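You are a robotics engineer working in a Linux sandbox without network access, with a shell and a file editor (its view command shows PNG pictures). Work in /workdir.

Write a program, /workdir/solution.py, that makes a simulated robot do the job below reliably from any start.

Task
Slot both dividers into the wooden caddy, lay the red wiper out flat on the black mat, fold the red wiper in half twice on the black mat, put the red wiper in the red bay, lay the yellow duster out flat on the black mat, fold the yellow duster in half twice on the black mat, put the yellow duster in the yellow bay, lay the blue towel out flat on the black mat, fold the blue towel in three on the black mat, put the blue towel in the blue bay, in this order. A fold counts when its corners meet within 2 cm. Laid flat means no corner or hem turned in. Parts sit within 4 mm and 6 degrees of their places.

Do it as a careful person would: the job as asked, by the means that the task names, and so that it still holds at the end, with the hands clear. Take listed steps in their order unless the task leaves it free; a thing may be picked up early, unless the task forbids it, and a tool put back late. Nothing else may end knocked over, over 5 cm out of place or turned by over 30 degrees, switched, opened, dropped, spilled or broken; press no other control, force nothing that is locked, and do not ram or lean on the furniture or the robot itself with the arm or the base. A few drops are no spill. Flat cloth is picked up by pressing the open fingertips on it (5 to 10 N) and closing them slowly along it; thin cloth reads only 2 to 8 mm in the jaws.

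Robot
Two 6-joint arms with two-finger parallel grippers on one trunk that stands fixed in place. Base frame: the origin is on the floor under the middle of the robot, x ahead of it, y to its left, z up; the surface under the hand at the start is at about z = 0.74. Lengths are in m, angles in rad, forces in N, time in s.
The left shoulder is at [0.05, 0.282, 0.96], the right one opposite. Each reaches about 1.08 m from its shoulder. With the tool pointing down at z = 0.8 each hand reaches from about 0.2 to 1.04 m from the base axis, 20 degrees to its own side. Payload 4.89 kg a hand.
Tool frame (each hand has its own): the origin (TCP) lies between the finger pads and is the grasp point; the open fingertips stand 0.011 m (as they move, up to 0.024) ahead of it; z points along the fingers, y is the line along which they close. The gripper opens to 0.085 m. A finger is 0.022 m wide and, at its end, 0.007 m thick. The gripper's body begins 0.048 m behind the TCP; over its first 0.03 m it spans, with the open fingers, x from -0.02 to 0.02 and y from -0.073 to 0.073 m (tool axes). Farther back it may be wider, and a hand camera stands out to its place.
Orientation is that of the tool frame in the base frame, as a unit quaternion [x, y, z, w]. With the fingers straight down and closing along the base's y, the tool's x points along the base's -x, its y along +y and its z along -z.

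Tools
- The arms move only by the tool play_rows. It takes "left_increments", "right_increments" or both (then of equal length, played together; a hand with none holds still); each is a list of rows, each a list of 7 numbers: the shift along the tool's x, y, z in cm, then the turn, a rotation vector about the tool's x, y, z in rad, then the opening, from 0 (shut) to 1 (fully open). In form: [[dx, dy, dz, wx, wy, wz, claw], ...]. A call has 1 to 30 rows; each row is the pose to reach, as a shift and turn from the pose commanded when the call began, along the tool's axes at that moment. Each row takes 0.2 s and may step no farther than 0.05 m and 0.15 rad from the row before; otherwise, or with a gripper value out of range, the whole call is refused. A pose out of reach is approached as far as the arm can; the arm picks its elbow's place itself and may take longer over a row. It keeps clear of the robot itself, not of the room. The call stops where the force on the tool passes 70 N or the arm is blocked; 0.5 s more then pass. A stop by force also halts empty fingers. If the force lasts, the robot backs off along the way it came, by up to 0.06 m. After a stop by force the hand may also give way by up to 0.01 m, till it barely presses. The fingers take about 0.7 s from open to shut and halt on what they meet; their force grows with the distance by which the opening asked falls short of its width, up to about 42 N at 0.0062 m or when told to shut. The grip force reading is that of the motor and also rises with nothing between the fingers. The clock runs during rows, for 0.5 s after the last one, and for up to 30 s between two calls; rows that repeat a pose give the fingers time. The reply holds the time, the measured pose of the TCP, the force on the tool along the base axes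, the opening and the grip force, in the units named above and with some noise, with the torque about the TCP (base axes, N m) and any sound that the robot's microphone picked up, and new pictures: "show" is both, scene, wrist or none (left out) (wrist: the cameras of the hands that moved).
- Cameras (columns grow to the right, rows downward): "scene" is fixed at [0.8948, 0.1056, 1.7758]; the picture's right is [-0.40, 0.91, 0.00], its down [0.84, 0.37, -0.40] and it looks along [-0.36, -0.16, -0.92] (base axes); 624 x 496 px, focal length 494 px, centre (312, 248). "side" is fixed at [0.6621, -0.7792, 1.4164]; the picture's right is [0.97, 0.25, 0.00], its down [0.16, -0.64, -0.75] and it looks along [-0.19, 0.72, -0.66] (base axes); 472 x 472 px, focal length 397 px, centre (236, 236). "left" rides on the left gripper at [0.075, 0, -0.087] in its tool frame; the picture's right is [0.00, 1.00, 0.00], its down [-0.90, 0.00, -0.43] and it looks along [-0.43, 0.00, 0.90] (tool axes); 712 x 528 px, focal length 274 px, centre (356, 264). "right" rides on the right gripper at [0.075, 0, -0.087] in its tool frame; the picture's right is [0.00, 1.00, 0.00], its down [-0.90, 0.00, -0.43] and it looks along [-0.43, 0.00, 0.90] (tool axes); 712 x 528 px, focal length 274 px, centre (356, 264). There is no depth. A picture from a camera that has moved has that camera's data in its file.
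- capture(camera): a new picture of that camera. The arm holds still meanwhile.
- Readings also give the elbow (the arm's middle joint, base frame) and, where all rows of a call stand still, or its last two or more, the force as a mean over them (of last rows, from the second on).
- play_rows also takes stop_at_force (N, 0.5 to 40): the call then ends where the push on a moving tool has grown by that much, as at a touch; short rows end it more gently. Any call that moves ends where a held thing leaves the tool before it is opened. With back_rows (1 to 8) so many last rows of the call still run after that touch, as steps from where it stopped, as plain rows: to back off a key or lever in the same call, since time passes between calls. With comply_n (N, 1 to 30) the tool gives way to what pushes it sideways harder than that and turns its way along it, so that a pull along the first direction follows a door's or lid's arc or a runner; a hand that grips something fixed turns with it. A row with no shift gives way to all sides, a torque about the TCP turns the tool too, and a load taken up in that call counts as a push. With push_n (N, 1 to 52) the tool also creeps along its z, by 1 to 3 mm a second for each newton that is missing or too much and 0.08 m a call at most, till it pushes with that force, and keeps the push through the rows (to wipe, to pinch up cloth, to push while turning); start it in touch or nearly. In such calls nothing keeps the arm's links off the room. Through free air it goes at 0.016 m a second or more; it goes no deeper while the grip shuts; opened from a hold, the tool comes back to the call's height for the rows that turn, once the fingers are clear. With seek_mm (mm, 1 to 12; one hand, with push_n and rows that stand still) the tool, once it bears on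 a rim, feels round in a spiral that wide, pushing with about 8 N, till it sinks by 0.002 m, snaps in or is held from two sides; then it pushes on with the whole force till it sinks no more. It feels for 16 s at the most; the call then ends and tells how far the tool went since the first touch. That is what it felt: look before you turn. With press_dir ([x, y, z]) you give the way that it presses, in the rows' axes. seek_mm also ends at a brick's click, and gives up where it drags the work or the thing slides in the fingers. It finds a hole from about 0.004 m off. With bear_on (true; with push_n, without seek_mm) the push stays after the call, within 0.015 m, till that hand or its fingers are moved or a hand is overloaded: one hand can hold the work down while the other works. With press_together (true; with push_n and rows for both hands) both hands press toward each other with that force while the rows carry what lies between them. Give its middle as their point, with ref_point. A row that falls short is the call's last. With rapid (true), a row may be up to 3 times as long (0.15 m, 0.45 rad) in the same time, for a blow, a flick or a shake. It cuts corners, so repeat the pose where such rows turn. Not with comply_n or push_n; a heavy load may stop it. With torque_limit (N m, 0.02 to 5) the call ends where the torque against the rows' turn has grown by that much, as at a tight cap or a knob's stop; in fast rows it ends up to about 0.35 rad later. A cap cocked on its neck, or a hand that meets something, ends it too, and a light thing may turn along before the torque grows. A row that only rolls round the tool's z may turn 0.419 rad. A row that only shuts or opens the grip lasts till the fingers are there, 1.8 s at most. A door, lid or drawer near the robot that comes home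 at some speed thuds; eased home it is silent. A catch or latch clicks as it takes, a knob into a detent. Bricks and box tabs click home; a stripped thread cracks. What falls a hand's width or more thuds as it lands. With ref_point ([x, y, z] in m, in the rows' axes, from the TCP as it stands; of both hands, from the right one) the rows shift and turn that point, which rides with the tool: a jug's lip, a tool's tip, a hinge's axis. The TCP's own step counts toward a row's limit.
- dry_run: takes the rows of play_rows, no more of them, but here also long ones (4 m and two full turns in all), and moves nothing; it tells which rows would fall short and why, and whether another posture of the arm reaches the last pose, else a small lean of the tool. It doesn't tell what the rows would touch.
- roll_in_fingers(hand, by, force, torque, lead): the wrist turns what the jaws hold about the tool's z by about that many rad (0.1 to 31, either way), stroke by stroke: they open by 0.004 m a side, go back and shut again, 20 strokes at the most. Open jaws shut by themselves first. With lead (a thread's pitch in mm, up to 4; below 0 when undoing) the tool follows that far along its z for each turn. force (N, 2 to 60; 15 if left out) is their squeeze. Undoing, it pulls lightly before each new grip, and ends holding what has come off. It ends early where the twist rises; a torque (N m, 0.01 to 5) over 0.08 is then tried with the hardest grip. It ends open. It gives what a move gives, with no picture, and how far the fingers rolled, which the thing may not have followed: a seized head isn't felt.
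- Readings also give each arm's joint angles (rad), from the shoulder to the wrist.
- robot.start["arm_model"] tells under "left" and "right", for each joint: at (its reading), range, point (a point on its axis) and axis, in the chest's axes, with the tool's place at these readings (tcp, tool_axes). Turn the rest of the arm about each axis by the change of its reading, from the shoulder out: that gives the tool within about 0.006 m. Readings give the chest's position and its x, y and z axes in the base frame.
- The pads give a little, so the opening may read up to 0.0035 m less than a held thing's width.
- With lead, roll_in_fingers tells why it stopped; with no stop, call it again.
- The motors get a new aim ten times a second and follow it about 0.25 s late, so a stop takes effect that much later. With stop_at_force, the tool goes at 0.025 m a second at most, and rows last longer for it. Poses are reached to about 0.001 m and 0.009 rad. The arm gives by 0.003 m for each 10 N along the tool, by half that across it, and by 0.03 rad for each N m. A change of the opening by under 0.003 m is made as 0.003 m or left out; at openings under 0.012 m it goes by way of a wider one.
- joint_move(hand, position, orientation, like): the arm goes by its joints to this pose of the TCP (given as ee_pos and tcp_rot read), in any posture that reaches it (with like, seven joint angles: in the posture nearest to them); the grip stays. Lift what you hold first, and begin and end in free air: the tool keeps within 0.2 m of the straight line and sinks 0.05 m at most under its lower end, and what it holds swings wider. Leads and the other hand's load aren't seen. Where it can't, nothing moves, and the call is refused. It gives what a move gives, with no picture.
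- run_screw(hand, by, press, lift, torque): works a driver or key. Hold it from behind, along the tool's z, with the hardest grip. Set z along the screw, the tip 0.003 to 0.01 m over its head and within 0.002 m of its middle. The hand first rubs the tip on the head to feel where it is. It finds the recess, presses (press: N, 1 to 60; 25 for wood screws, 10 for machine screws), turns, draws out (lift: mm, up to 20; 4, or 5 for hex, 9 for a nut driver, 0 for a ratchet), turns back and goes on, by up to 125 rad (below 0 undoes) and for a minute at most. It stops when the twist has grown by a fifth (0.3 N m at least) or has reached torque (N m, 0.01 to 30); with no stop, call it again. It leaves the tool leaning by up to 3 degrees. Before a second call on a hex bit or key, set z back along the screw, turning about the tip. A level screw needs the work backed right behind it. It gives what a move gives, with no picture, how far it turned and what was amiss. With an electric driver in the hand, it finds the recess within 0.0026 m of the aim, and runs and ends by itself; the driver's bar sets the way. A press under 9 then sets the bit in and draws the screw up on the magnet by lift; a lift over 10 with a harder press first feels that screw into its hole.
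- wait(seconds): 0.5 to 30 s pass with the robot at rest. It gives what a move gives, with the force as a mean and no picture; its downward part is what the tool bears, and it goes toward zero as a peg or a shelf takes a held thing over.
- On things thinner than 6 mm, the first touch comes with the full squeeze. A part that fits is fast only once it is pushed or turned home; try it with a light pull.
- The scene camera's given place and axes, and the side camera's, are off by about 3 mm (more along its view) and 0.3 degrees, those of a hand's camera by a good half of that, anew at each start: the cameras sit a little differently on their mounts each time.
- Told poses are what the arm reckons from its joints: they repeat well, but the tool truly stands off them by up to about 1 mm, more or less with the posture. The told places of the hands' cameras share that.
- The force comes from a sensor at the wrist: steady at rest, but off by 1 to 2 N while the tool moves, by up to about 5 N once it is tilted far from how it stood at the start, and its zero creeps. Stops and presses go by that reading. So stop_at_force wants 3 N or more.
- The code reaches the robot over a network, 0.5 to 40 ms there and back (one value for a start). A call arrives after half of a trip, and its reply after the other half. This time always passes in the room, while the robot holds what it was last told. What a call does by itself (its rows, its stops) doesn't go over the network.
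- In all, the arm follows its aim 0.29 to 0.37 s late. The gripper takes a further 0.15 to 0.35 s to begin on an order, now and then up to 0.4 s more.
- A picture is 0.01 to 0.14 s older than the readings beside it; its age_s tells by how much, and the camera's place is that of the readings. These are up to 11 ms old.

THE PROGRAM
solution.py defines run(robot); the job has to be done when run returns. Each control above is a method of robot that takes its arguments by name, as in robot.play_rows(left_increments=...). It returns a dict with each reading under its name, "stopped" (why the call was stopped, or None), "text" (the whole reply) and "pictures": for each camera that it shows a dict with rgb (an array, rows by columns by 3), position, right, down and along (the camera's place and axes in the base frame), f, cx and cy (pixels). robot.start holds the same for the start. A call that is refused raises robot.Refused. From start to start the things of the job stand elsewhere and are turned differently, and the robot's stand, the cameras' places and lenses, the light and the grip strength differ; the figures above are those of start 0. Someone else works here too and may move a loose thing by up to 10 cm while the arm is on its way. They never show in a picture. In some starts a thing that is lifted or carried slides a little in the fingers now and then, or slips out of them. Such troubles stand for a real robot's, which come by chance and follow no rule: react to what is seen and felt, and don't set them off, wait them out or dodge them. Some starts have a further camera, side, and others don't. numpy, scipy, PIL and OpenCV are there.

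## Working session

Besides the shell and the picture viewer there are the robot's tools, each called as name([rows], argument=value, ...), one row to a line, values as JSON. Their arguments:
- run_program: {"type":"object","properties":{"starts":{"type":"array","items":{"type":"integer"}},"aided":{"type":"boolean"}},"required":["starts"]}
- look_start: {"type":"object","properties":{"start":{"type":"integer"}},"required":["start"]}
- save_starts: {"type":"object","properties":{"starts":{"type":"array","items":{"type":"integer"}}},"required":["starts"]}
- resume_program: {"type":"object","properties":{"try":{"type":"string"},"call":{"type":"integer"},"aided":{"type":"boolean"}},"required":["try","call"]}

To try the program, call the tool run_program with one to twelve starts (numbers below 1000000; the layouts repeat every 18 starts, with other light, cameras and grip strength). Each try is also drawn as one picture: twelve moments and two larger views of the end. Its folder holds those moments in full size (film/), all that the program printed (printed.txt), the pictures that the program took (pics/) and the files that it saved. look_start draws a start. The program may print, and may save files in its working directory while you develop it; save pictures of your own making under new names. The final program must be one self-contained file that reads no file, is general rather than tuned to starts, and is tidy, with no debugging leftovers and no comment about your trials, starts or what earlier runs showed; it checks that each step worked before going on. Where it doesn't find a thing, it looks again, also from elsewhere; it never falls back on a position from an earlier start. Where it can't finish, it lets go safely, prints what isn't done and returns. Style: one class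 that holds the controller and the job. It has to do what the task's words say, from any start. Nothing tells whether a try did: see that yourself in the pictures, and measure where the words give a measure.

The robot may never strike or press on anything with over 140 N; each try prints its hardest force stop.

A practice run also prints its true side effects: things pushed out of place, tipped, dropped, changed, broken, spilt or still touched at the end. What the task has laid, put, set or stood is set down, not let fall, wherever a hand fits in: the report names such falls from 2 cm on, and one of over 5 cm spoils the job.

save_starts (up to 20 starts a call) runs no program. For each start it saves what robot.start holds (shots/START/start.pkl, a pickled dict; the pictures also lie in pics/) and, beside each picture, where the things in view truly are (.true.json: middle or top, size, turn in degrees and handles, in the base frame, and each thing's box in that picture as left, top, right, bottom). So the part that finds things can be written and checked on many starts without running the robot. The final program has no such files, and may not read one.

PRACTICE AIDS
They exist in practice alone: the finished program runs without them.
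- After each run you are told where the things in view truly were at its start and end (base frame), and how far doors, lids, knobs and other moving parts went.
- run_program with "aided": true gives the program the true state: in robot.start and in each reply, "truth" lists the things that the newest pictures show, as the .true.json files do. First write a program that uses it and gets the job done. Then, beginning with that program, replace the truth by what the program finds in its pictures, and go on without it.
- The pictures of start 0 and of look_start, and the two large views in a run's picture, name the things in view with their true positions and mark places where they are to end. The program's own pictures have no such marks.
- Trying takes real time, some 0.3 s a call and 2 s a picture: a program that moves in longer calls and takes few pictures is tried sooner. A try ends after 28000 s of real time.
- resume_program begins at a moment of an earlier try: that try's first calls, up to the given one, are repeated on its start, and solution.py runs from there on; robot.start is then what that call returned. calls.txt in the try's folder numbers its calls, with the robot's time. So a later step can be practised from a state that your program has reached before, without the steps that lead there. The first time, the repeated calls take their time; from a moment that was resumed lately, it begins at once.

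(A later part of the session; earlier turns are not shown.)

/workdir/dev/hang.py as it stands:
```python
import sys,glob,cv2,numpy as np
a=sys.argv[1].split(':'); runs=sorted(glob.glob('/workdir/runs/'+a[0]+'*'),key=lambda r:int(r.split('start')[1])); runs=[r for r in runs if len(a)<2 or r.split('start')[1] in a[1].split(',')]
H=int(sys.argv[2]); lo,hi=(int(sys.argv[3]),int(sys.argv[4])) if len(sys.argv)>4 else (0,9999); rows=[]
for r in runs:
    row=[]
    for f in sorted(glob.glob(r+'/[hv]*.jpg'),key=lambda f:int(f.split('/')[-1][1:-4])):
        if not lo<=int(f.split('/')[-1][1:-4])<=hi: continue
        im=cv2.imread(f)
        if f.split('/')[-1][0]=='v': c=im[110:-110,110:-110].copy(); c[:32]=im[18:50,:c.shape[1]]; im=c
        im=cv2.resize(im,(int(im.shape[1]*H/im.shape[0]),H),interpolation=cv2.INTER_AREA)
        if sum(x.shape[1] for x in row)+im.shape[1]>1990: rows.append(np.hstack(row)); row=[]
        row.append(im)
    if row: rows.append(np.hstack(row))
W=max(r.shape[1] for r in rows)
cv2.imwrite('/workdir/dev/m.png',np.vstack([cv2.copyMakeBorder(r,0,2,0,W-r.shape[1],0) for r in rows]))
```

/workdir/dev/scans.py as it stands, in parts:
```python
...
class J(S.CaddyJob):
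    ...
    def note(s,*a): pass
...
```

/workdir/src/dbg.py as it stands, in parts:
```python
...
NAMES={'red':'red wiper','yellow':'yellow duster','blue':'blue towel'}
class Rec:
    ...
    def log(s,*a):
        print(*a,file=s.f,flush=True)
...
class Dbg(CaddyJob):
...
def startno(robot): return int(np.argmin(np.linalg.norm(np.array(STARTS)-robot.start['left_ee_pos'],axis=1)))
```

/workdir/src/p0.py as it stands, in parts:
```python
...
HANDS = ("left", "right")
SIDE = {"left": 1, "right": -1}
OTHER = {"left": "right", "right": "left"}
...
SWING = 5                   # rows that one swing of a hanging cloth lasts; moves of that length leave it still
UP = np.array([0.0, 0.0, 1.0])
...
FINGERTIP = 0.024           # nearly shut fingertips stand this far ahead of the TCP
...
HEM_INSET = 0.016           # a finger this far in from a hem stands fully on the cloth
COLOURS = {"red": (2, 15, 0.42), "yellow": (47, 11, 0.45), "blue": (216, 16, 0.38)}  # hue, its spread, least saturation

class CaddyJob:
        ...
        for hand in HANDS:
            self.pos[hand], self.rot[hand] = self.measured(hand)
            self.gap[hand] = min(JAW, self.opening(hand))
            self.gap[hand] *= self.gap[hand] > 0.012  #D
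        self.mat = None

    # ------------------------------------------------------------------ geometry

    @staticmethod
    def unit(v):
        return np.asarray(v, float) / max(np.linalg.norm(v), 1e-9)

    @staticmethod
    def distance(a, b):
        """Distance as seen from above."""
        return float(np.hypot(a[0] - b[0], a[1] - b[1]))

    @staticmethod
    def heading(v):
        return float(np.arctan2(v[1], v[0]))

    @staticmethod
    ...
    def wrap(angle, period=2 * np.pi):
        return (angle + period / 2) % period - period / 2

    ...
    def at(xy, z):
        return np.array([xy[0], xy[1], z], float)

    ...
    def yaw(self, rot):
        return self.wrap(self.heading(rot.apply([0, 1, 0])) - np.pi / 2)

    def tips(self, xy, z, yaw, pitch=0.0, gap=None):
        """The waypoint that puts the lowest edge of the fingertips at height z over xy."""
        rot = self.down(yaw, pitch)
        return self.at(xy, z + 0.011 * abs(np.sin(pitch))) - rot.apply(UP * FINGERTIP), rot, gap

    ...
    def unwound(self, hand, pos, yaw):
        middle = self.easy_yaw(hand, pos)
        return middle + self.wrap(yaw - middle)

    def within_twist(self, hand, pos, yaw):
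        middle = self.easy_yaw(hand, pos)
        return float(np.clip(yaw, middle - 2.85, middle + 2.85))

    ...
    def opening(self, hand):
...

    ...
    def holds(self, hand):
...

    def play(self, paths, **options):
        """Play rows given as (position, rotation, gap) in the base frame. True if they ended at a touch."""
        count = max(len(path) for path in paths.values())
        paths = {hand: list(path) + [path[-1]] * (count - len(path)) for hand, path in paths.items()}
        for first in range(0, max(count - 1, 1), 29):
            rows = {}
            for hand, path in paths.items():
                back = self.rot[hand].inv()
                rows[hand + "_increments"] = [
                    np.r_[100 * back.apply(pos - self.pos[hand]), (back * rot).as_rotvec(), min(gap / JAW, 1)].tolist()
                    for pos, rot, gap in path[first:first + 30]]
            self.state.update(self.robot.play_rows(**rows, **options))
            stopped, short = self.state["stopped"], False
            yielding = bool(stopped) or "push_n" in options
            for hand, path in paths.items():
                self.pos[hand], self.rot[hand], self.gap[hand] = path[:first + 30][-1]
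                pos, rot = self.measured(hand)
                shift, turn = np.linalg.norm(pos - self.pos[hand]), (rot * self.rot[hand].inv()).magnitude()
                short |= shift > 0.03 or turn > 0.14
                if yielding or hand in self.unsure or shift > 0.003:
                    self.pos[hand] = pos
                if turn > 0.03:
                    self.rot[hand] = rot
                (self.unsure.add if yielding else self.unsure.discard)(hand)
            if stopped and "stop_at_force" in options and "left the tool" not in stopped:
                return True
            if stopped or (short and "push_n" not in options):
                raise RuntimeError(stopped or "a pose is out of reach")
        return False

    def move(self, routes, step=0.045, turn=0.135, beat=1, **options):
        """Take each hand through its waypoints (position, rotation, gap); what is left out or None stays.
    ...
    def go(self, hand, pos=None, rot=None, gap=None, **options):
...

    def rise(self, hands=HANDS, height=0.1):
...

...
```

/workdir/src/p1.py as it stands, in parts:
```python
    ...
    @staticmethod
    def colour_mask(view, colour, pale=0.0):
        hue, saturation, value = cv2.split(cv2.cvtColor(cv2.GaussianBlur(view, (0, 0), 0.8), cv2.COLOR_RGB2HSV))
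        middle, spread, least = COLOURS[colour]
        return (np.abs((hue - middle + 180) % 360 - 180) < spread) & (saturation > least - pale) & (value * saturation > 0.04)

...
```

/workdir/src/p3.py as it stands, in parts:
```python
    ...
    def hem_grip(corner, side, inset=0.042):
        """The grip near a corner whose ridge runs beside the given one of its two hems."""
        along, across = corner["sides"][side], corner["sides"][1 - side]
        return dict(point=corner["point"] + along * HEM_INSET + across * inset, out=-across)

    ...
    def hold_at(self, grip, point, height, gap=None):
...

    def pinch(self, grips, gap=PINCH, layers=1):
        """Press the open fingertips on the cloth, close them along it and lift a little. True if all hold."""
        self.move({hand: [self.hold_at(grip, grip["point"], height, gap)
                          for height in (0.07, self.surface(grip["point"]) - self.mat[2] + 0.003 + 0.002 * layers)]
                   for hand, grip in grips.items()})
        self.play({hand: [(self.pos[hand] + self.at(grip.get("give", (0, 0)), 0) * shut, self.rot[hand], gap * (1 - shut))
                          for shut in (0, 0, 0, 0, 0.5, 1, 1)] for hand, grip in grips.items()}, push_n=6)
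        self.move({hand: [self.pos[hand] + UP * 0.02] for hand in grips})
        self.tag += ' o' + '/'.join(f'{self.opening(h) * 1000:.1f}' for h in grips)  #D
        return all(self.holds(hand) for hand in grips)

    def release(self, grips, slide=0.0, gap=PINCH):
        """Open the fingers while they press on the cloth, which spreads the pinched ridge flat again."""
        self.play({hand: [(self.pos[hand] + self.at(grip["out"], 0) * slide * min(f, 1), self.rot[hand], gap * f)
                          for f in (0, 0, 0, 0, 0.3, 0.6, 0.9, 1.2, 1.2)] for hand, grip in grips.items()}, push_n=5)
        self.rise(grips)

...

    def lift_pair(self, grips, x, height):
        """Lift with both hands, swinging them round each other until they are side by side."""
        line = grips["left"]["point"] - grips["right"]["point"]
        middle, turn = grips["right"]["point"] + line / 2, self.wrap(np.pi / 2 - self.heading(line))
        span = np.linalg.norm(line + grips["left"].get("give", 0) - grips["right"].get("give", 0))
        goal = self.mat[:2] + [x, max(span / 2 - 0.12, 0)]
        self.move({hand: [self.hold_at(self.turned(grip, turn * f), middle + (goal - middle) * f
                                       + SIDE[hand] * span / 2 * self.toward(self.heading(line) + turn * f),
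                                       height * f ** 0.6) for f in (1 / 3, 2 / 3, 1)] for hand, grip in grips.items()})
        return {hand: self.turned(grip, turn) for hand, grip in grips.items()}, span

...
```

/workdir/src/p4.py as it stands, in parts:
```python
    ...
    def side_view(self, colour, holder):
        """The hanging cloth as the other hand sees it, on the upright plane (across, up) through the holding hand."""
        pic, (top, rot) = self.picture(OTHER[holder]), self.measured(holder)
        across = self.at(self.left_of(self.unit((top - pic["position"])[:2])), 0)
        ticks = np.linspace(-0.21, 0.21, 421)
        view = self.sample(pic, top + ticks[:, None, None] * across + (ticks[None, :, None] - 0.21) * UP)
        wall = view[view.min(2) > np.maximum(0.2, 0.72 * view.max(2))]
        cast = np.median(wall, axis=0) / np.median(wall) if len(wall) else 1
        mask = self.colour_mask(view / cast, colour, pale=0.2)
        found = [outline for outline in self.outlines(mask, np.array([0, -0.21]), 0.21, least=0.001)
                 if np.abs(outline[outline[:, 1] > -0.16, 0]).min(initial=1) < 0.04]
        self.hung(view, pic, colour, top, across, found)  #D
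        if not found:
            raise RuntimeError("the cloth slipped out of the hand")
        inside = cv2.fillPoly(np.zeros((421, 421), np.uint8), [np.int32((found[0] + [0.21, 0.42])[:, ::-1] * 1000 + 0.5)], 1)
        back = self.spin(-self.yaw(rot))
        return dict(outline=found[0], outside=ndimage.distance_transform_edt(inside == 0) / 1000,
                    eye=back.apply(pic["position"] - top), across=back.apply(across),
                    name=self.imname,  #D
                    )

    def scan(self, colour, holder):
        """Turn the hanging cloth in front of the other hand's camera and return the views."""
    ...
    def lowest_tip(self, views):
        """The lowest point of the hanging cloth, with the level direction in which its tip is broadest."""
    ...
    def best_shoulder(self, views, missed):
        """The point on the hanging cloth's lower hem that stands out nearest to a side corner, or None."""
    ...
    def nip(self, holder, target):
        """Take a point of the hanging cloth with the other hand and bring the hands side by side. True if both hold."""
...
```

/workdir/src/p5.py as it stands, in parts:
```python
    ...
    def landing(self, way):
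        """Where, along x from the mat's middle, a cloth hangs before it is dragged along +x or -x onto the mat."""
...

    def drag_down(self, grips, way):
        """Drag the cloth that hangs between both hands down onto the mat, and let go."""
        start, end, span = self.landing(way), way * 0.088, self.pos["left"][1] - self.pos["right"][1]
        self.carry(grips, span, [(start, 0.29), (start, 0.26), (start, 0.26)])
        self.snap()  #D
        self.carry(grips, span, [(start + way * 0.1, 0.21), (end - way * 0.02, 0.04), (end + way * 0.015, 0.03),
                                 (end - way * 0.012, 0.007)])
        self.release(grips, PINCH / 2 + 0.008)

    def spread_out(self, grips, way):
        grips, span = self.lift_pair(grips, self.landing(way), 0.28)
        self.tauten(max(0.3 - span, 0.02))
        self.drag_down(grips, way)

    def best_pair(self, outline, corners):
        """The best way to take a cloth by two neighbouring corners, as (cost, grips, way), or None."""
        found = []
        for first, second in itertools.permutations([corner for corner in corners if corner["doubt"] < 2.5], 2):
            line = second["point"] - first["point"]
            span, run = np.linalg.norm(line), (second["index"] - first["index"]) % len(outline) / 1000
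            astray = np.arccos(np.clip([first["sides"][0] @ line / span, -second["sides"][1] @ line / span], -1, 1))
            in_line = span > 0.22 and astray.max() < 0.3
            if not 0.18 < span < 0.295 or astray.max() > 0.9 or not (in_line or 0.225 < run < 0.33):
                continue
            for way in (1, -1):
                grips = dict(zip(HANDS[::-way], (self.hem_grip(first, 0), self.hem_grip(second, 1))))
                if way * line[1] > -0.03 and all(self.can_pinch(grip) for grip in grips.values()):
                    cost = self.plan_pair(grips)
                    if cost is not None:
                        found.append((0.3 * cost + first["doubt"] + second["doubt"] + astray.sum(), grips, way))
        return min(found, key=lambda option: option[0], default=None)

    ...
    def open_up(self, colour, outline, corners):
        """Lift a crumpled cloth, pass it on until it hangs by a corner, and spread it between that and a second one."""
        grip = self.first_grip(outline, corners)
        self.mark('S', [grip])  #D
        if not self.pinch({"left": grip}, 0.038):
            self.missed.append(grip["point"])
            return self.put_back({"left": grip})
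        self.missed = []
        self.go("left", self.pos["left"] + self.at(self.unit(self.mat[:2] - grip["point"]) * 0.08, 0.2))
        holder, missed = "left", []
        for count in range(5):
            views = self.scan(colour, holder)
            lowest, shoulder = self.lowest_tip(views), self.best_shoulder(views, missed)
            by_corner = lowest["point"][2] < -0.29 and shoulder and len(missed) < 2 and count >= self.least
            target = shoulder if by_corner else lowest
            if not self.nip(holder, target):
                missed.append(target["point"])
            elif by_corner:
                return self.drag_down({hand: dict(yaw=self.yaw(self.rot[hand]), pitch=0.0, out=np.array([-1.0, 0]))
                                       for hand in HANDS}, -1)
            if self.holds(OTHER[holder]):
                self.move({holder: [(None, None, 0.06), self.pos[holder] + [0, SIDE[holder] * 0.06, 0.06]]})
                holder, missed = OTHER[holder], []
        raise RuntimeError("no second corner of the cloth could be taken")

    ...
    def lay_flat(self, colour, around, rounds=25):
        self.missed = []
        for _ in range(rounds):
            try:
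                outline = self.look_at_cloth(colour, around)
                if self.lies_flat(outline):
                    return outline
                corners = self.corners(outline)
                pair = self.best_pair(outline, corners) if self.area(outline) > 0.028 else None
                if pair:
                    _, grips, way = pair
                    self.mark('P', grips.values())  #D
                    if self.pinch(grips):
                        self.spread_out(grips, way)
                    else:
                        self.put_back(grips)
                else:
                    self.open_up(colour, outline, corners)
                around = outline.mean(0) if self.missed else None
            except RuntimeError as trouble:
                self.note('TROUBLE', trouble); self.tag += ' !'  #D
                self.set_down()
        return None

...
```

View /workdir/dev/m.png

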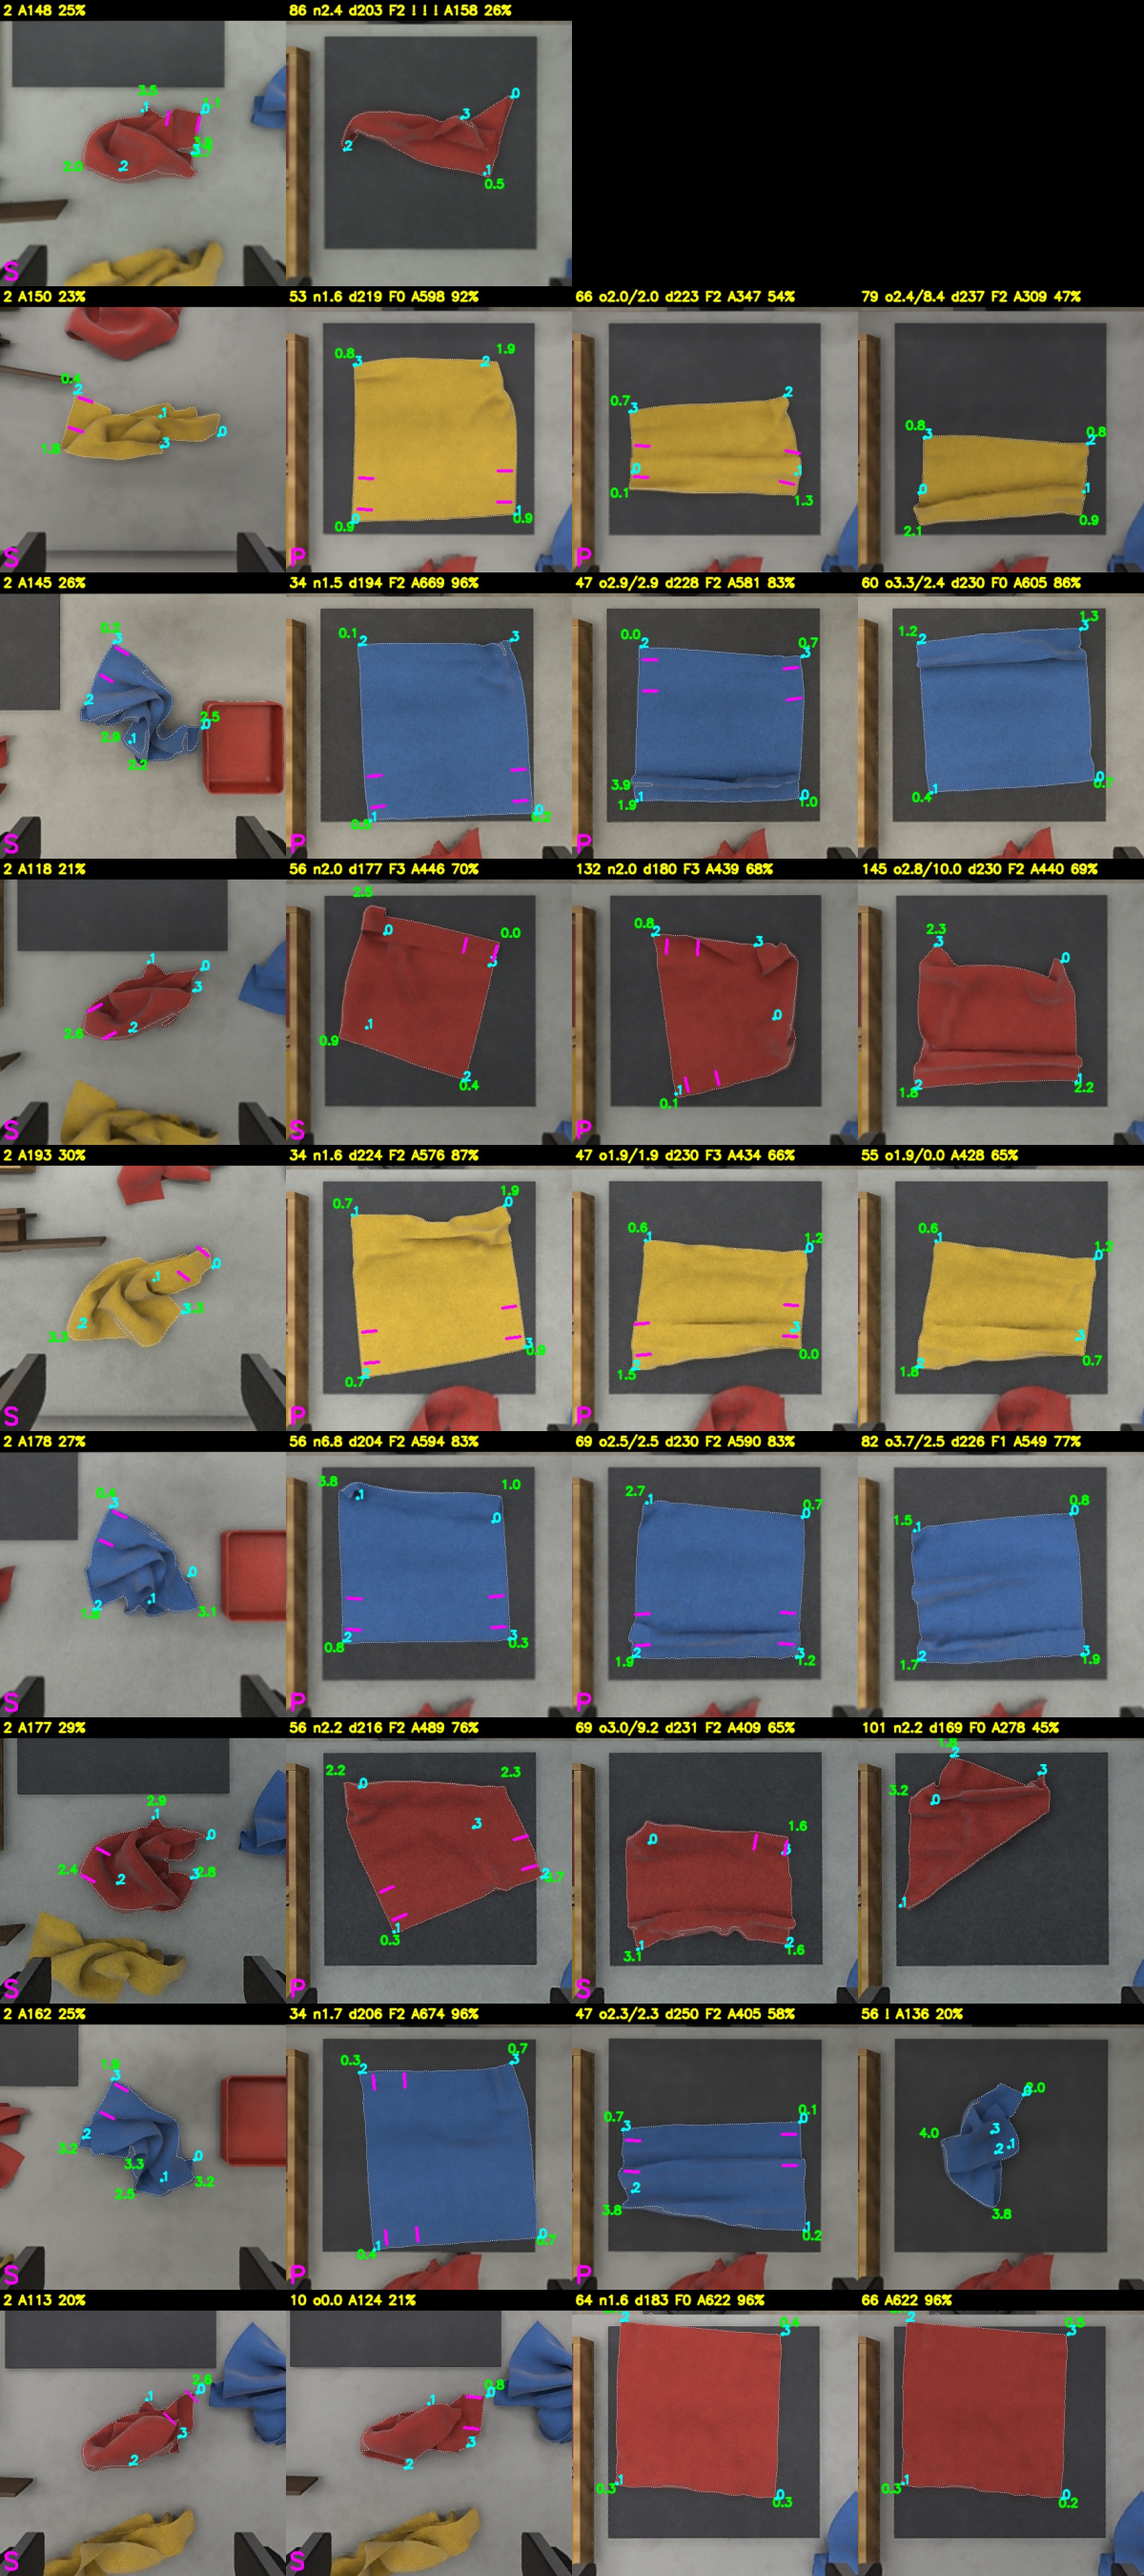

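```bash
cd /workdir; grep -h TXT runs/023*/log.txt | cut -c1-420 | head -8; grep -B3 -m1 TROUBLE runs/023_start14/log.txt | cut -c1-200; sed -n '/ACT P/,/SEE/p' runs/023_start8/log.txt | grep '^#' | head -13 | cut -c1-150; python3 dev/hang.py 023:9,12 190 0 56
```

```text
#71 94.8  | L [0.4097,0.1742,0.7977] F[0.2,-0.6,0.4] o2.4 | R [0.4215,-0.0254,0.8018] F[0.3,0.4,-0.8] o1.9 TXT right hand out of reach, approached as far as the arm can: row 10 (row 10: joint 6 at its end (1 is at the shoulder); short by 0.013 m and 0.017 rad)
#48 79.2  | L [0.3675,0.1394,0.7729] F[-1.1,0.3,1.0] o44.4 | R [0.3763,-0.1009,0.7731] F[0.7,0.1,1.2] o44.4
#49 83.0 {'push_n': 6} | L [0.3671,0.139,0.7711] F[-2.0,0.0,7.0] o2.3 | R [0.3763,-0.1014,0.7722] F[1.8,0.7,5.7] o0.0
#50 83.9  | L [0.3665,0.1392,0.7904] F[-0.3,1.0,-0.4] o2.3 | R [0.376,-0.1021,0.7898] F[0.0,0.2,0.1] o0.0 STOP stopped in row 1 (right hand): the held thing left the tool; the commanded pose is now th
  * TROUBLE stopped in row 1 (right hand): the held thing left the tool; the commanded pose is now the measured one
#35 52.0  | L [0.6197,0.2647,0.7727] F[-0.3,-0.2,-0.1] o44.4 | R [0.6294,0.0432,0.7732] F[0.3,-0.2,0.6] o44.4
#36 63.7 {'push_n': 6} | L [0.6194,0.2642,0.7715] F[-1.3,-0.9,5.0] o3.3 | R [0.6296,0.0438,0.7697] F[-0.9,-2.0,6.7] o2.9
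#37 64.5  | L [0.6193,0.264,0.789] F[1.0,-0.1,0.0] o2.9 | R [0.6289,0.0432,0.787] F[0.3,0.4,0.1] o2.9
#38 67.2  | L [0.3218,0.2363,1.0475] F[0.4,-0.3,-0.3] o2.9 | R [0.3222,0.0142,1.0482] F[0.6,-0.1,0.7] o2.9
#39 68.4 {'stop_at_force': 3} | L [0.3215,0.2392,1.0475] F[0.3,-2.1,0.4] o2.9 | R [0.322,0.0111,1.0484] F[-0.8,2.3,0.6] o2.9 STOP stopped in row 4 (le
#40 69.2  | L [0.3221,0.2363,1.0475] F[0.3,0.2,-0.2] o2.9 | R [0.3222,0.0143,1.0484] F[0.3,0.4,0.0] o2.9
#41 70.5  | L [0.3214,0.2359,1.0283] F[-0.3,-0.2,-0.1] o2.9 | R [0.3216,0.0138,1.028] F[-0.5,0.6,0.5] o2.9
#42 70.5 capture{'camera': 'scene'}
#43 73.3  | L [0.5883,0.2361,0.7767] F[0.5,-0.1,1.5] o2.9 | R [0.5882,0.0137,0.7748] F[-0.1,0.5,1.3] o2.9
#44 75.8 {'push_n': 5} | L [0.618,0.2365,0.775] F[-0.5,-1.0,-0.4] o52.8 | R [0.6179,0.0159,0.7742] F[-0.9,-0.3,0.0] o52.4
#45 76.8  | L [0.6181,0.2363,0.8407] F[0.2,0.6,-0.3] o52.8 | R [0.6175,0.0156,0.8395] F[-0.8,0.5,0.3] o52.4
#46 80.2  | L [0.5113,0.1253,1.0693] F[0.9,-0.2,0.0] o84.7 | R [0.5416,-0.2547,1.0141] F[0.1,0.2,1.1] o85.1
#47 80.2 capture{'camera': 'left'}
```

View /workdir/dev/m.png

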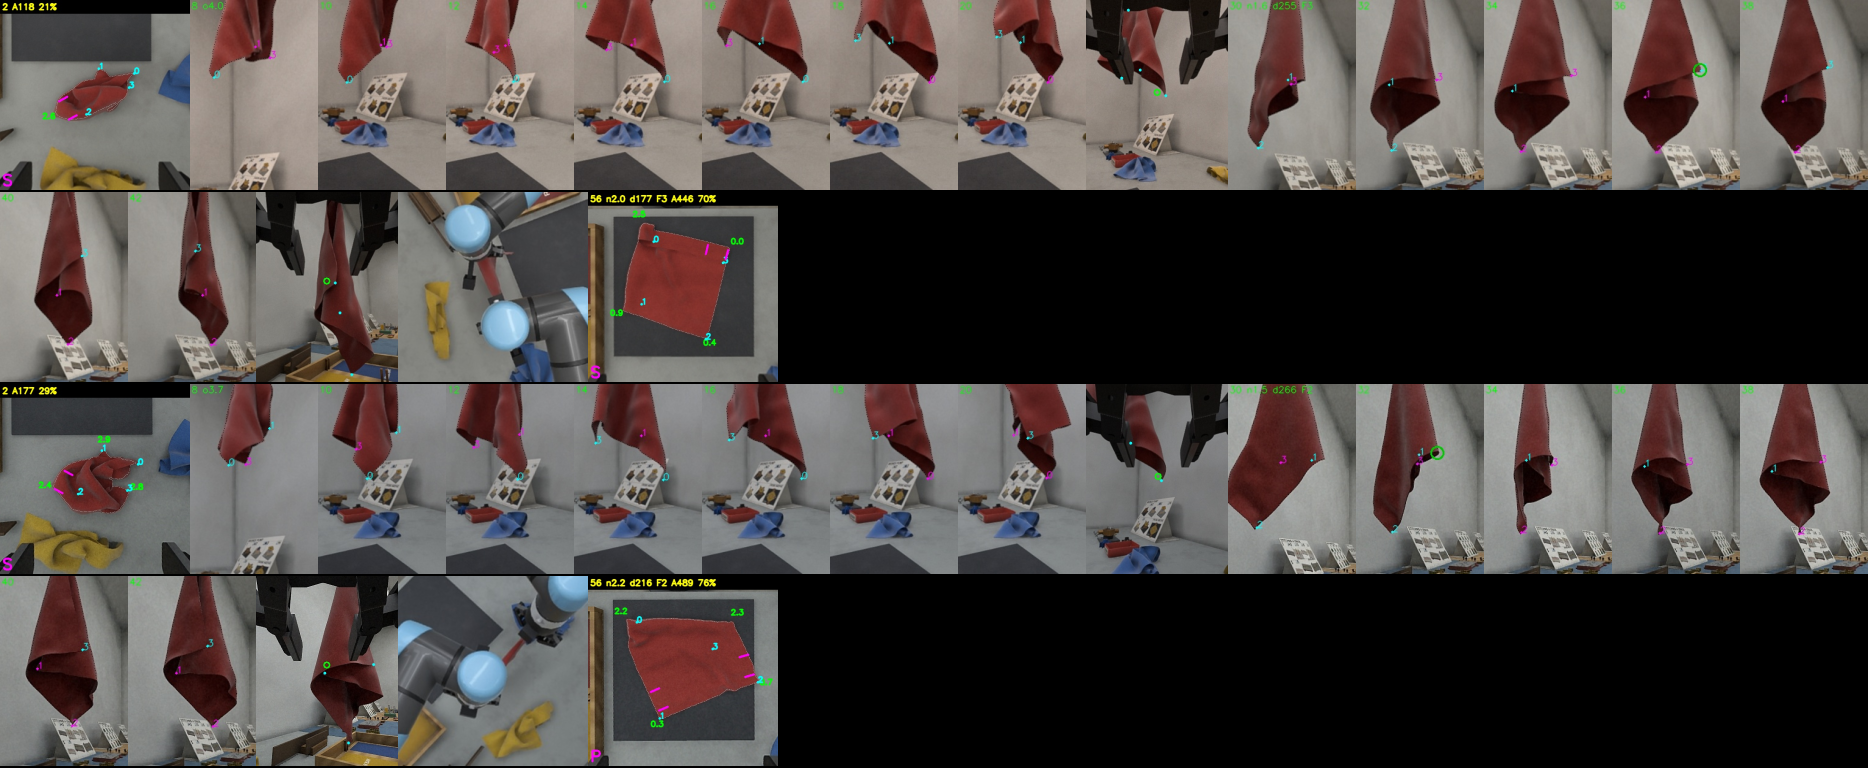

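```bash
cd /workdir && python3 - <<'EOF'
p=open('src/p0.py').read()
p=p.replace('(216, 16, 0.38)','(216, 16, 0.3)')
p=p.replace('''    def tips(self''','''    @staticmethod
    def retreat(gap):
        """How far the fingertips draw back as the fingers swing open."""
        return 0.057 - np.sqrt(0.057 ** 2 - (gap / 2 - 0.006) ** 2)

    def tips(self''')
p=p.replace('''            if stopped and "stop_at_force" in options and "left the tool" not in stopped:
                return True
''','''            if stopped and (may_slip if "left the tool" in stopped else "stop_at_force" in options):
                return True
''').replace("def play(self, paths, **options):","def play(self, paths, may_slip=False, **options):")
open('src/p0.py','w').write(p)
p=open('src/p1.py').read()
a=p.index("    def colour_mask"); b=p.index("    @staticmethod\n    def area")
p=p[:a]+'''    def balanced(view):
        """Hue, saturation and value of a view, with the camera's colour cast taken out."""
        grey = view[view.min(2) > np.maximum(0.25, 0.72 * view.max(2))]
        cast = np.median(grey, axis=0) / np.median(grey) if len(grey) else 1
        return cv2.split(cv2.cvtColor(cv2.GaussianBlur(view / cast, (0, 0), 0.8), cv2.COLOR_RGB2HSV))

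    def colour_mask(self, view, colour, least=None):
        hue, saturation, value = self.balanced(view)
        middle, spread, usual = COLOURS[colour]
        return (np.abs(self.wrap(hue - middle, 360)) < spread) & (saturation > (least or usual)) & (value * saturation > 0.04)

'''+p[b:]
open('src/p1.py','w').write(p)
p=open('src/p4.py').read()
a=p.index("        wall = view"); b=p.index("        found = [outline for")
p=p[:a]+"        mask = self.colour_mask(view, colour, 0.2)\n"+p[b:]
open('src/p4.py','w').write(p)
p=open('src/p3.py').read()
p=p.replace("self.move({hand: [self.pos[hand] + UP * 0.02] for hand in grips})","self.move({hand: [self.pos[hand] + UP * 0.02] for hand in grips}, may_slip=True)")
a=p.index("    def release("); b=p.index("    def lift_pair(")
p=p[:a]+'''    def release(self, grips, gap=0.05):
        """Open the fingers while they press on the cloth; the outer one draws the pinched ridge flat again."""
        self.play({hand: [(self.pos[hand], self.rot[hand], 0)] * 4 for hand in grips}, may_slip=True, push_n=5)
        self.play({hand: [(self.pos[hand] + self.at(grip["out"] * wide / 2, -self.retreat(wide)), self.rot[hand], wide)
                          for wide in np.linspace(0, gap, 7)[1:]] for hand, grip in grips.items()})
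        self.rise(grips)

    def put_back(self, grips):
        """Undo a pinch where it was made."""
        self.move({hand: [self.at(self.pos[hand], self.mat[2] + FINGERTIP + 0.007)] for hand in grips}, may_slip=True)
        self.release({hand: dict(grip, out=np.zeros(2)) for hand, grip in grips.items()})

    def carry(self, grips, span, path, **options):
        """Move both hands side by side through (x from the mat's middle, height over it)."""
        routes = {hand: [] for hand in grips}
        for (hand, grip), (x, z) in itertools.product(grips.items(), path):
            point = self.mat[:2] + [x, SIDE[hand] * span / 2 + max(span / 2 - 0.12, 0) + 0.005]
            routes[hand].append(self.hold_at(dict(grip, yaw=self.within_twist(hand, point, grip["yaw"])), point, z))
        return self.move(routes, **options)

'''+p[b:]
p=p.replace('''        return dict(point=corner["point"] + along * HEM_INSET + across * inset, out=-across)''','''        return dict(point=corner["point"] + along * HEM_INSET + across * inset, out=-across)''')
open('src/p3.py','w').write(p)
p=open('src/p5.py').read()
a=p.index("    def drag_down("); b=p.index("    def spread_out(")
p=p[:a]+'''    def drag_down(self, grips, way):
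        """Drag the cloth that hangs between both hands down onto the mat, and let go."""
        start, end, span = self.landing(way), way * 0.085, self.pos["left"][1] - self.pos["right"][1]
        self.carry(grips, span, [(start, 0.29), (start, 0.26)], beat=SWING)
        self.carry(grips, span, [(start + way * 0.09, 0.21), (end - way * 0.05, 0.035), (end, 0.008)], step=0.035)
        self.release(grips)

'''+p[b:]
p=p.replace("(self.hem_grip(first, 0), self.hem_grip(second, 1))","self.pair_grips(first, second)")
p=p.replace("if self.pinch(grips):","if self.pinch(grips, self.pgap):")
a=p.index('        holder, missed = "left", []'); b=p.index('        raise RuntimeError("no second')
p=p[:a]+'''        holder, missed, neat = "left", [], self.opening("left") < 0.0031
        outs = {"left": np.zeros(2)}
        for count in range(7):
            views, hand = self.scan(colour, holder), OTHER[holder]
            lowest, shoulder = self.lowest_tip(views), self.best_shoulder(views, missed)
            by_corner = lowest["point"][2] < -0.29 and shoulder and len(missed) < 2
            target = shoulder if by_corner else lowest
            if not self.nip(holder, target):
                missed.append(target["point"])
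            if self.holds(hand):
                outs[hand] = np.array([-1.0, 0])
                if by_corner and self.holds(holder) and (neat or count > 3):
                    yaws = {hand: self.unwound(hand, self.pos[hand], self.yaw(self.rot[hand])) for hand in HANDS}
                    self.tag += f' y{np.degrees(self.wrap(yaws[holder] + SIDE[holder] * np.pi / 2)):.0f}'  #D
                    return self.drag_down({hand: dict(yaw=yaw - outs[hand].any() * self.wrap(yaw - np.pi / 2, np.pi),
                                                      pitch=0.0, out=outs[hand]) for hand, yaw in yaws.items()}, -1)
                self.move({holder: [(None, None, 0.06), self.pos[holder] + [0, SIDE[holder] * 0.06, 0.06]]})
                holder, missed, neat = hand, [], by_corner
'''+p[b:]
p=p.replace('''                if self.lies_flat(outline):
''','''                around = None
                if self.lies_flat(outline):
''')
open('src/p5.py','w').write(p)
EOF
cat > src/e24.py <<'EOF'
class E(Dbg):
    def pair_grips(s,a,b):
        if s.var[0]=='H': return s.hem_grip(a,0,s.var[1]),s.hem_grip(b,1,s.var[1])
        gs=s.hem_grip(a,1,s.var[1]),s.hem_grip(b,0,s.var[1])
        return [dict(g,give=-g['out']*s.pgap/2) for g in gs]
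    def lies_flat(s,o):
        s.note('RES','flat' if Dbg.lies_flat(s,o) else '-')
        return s.robot.clock>150
def run(robot):
    k=startno(robot); r=Rec(robot); s=E(r); s.mat=np.array(r.T['black mat']['top'])
    colour=['red','yellow','blue'][k%3]
    s.var=[('H',0.028,0.042),('H',0.040,0.040),('V',0.028,0.040),('H',0.018,0.036)][k//3%4]; s.pgap=s.var[2]; s.note('RES',s.var)
    try: s.lay_flat(colour,np.array(r.T[NAMES[colour]]['centre'])[:2],8)
    except Exception: r.log(traceback.format_exc())
EOF
python3 src/build.py e24.py; python3 src/fake.py 023_start7
```

```text
023_start7 ACT S; ACT Sh248; ACT P; ACT P; ACT P; TROUBLE the yellow cloth is not in sight; ACT P
```

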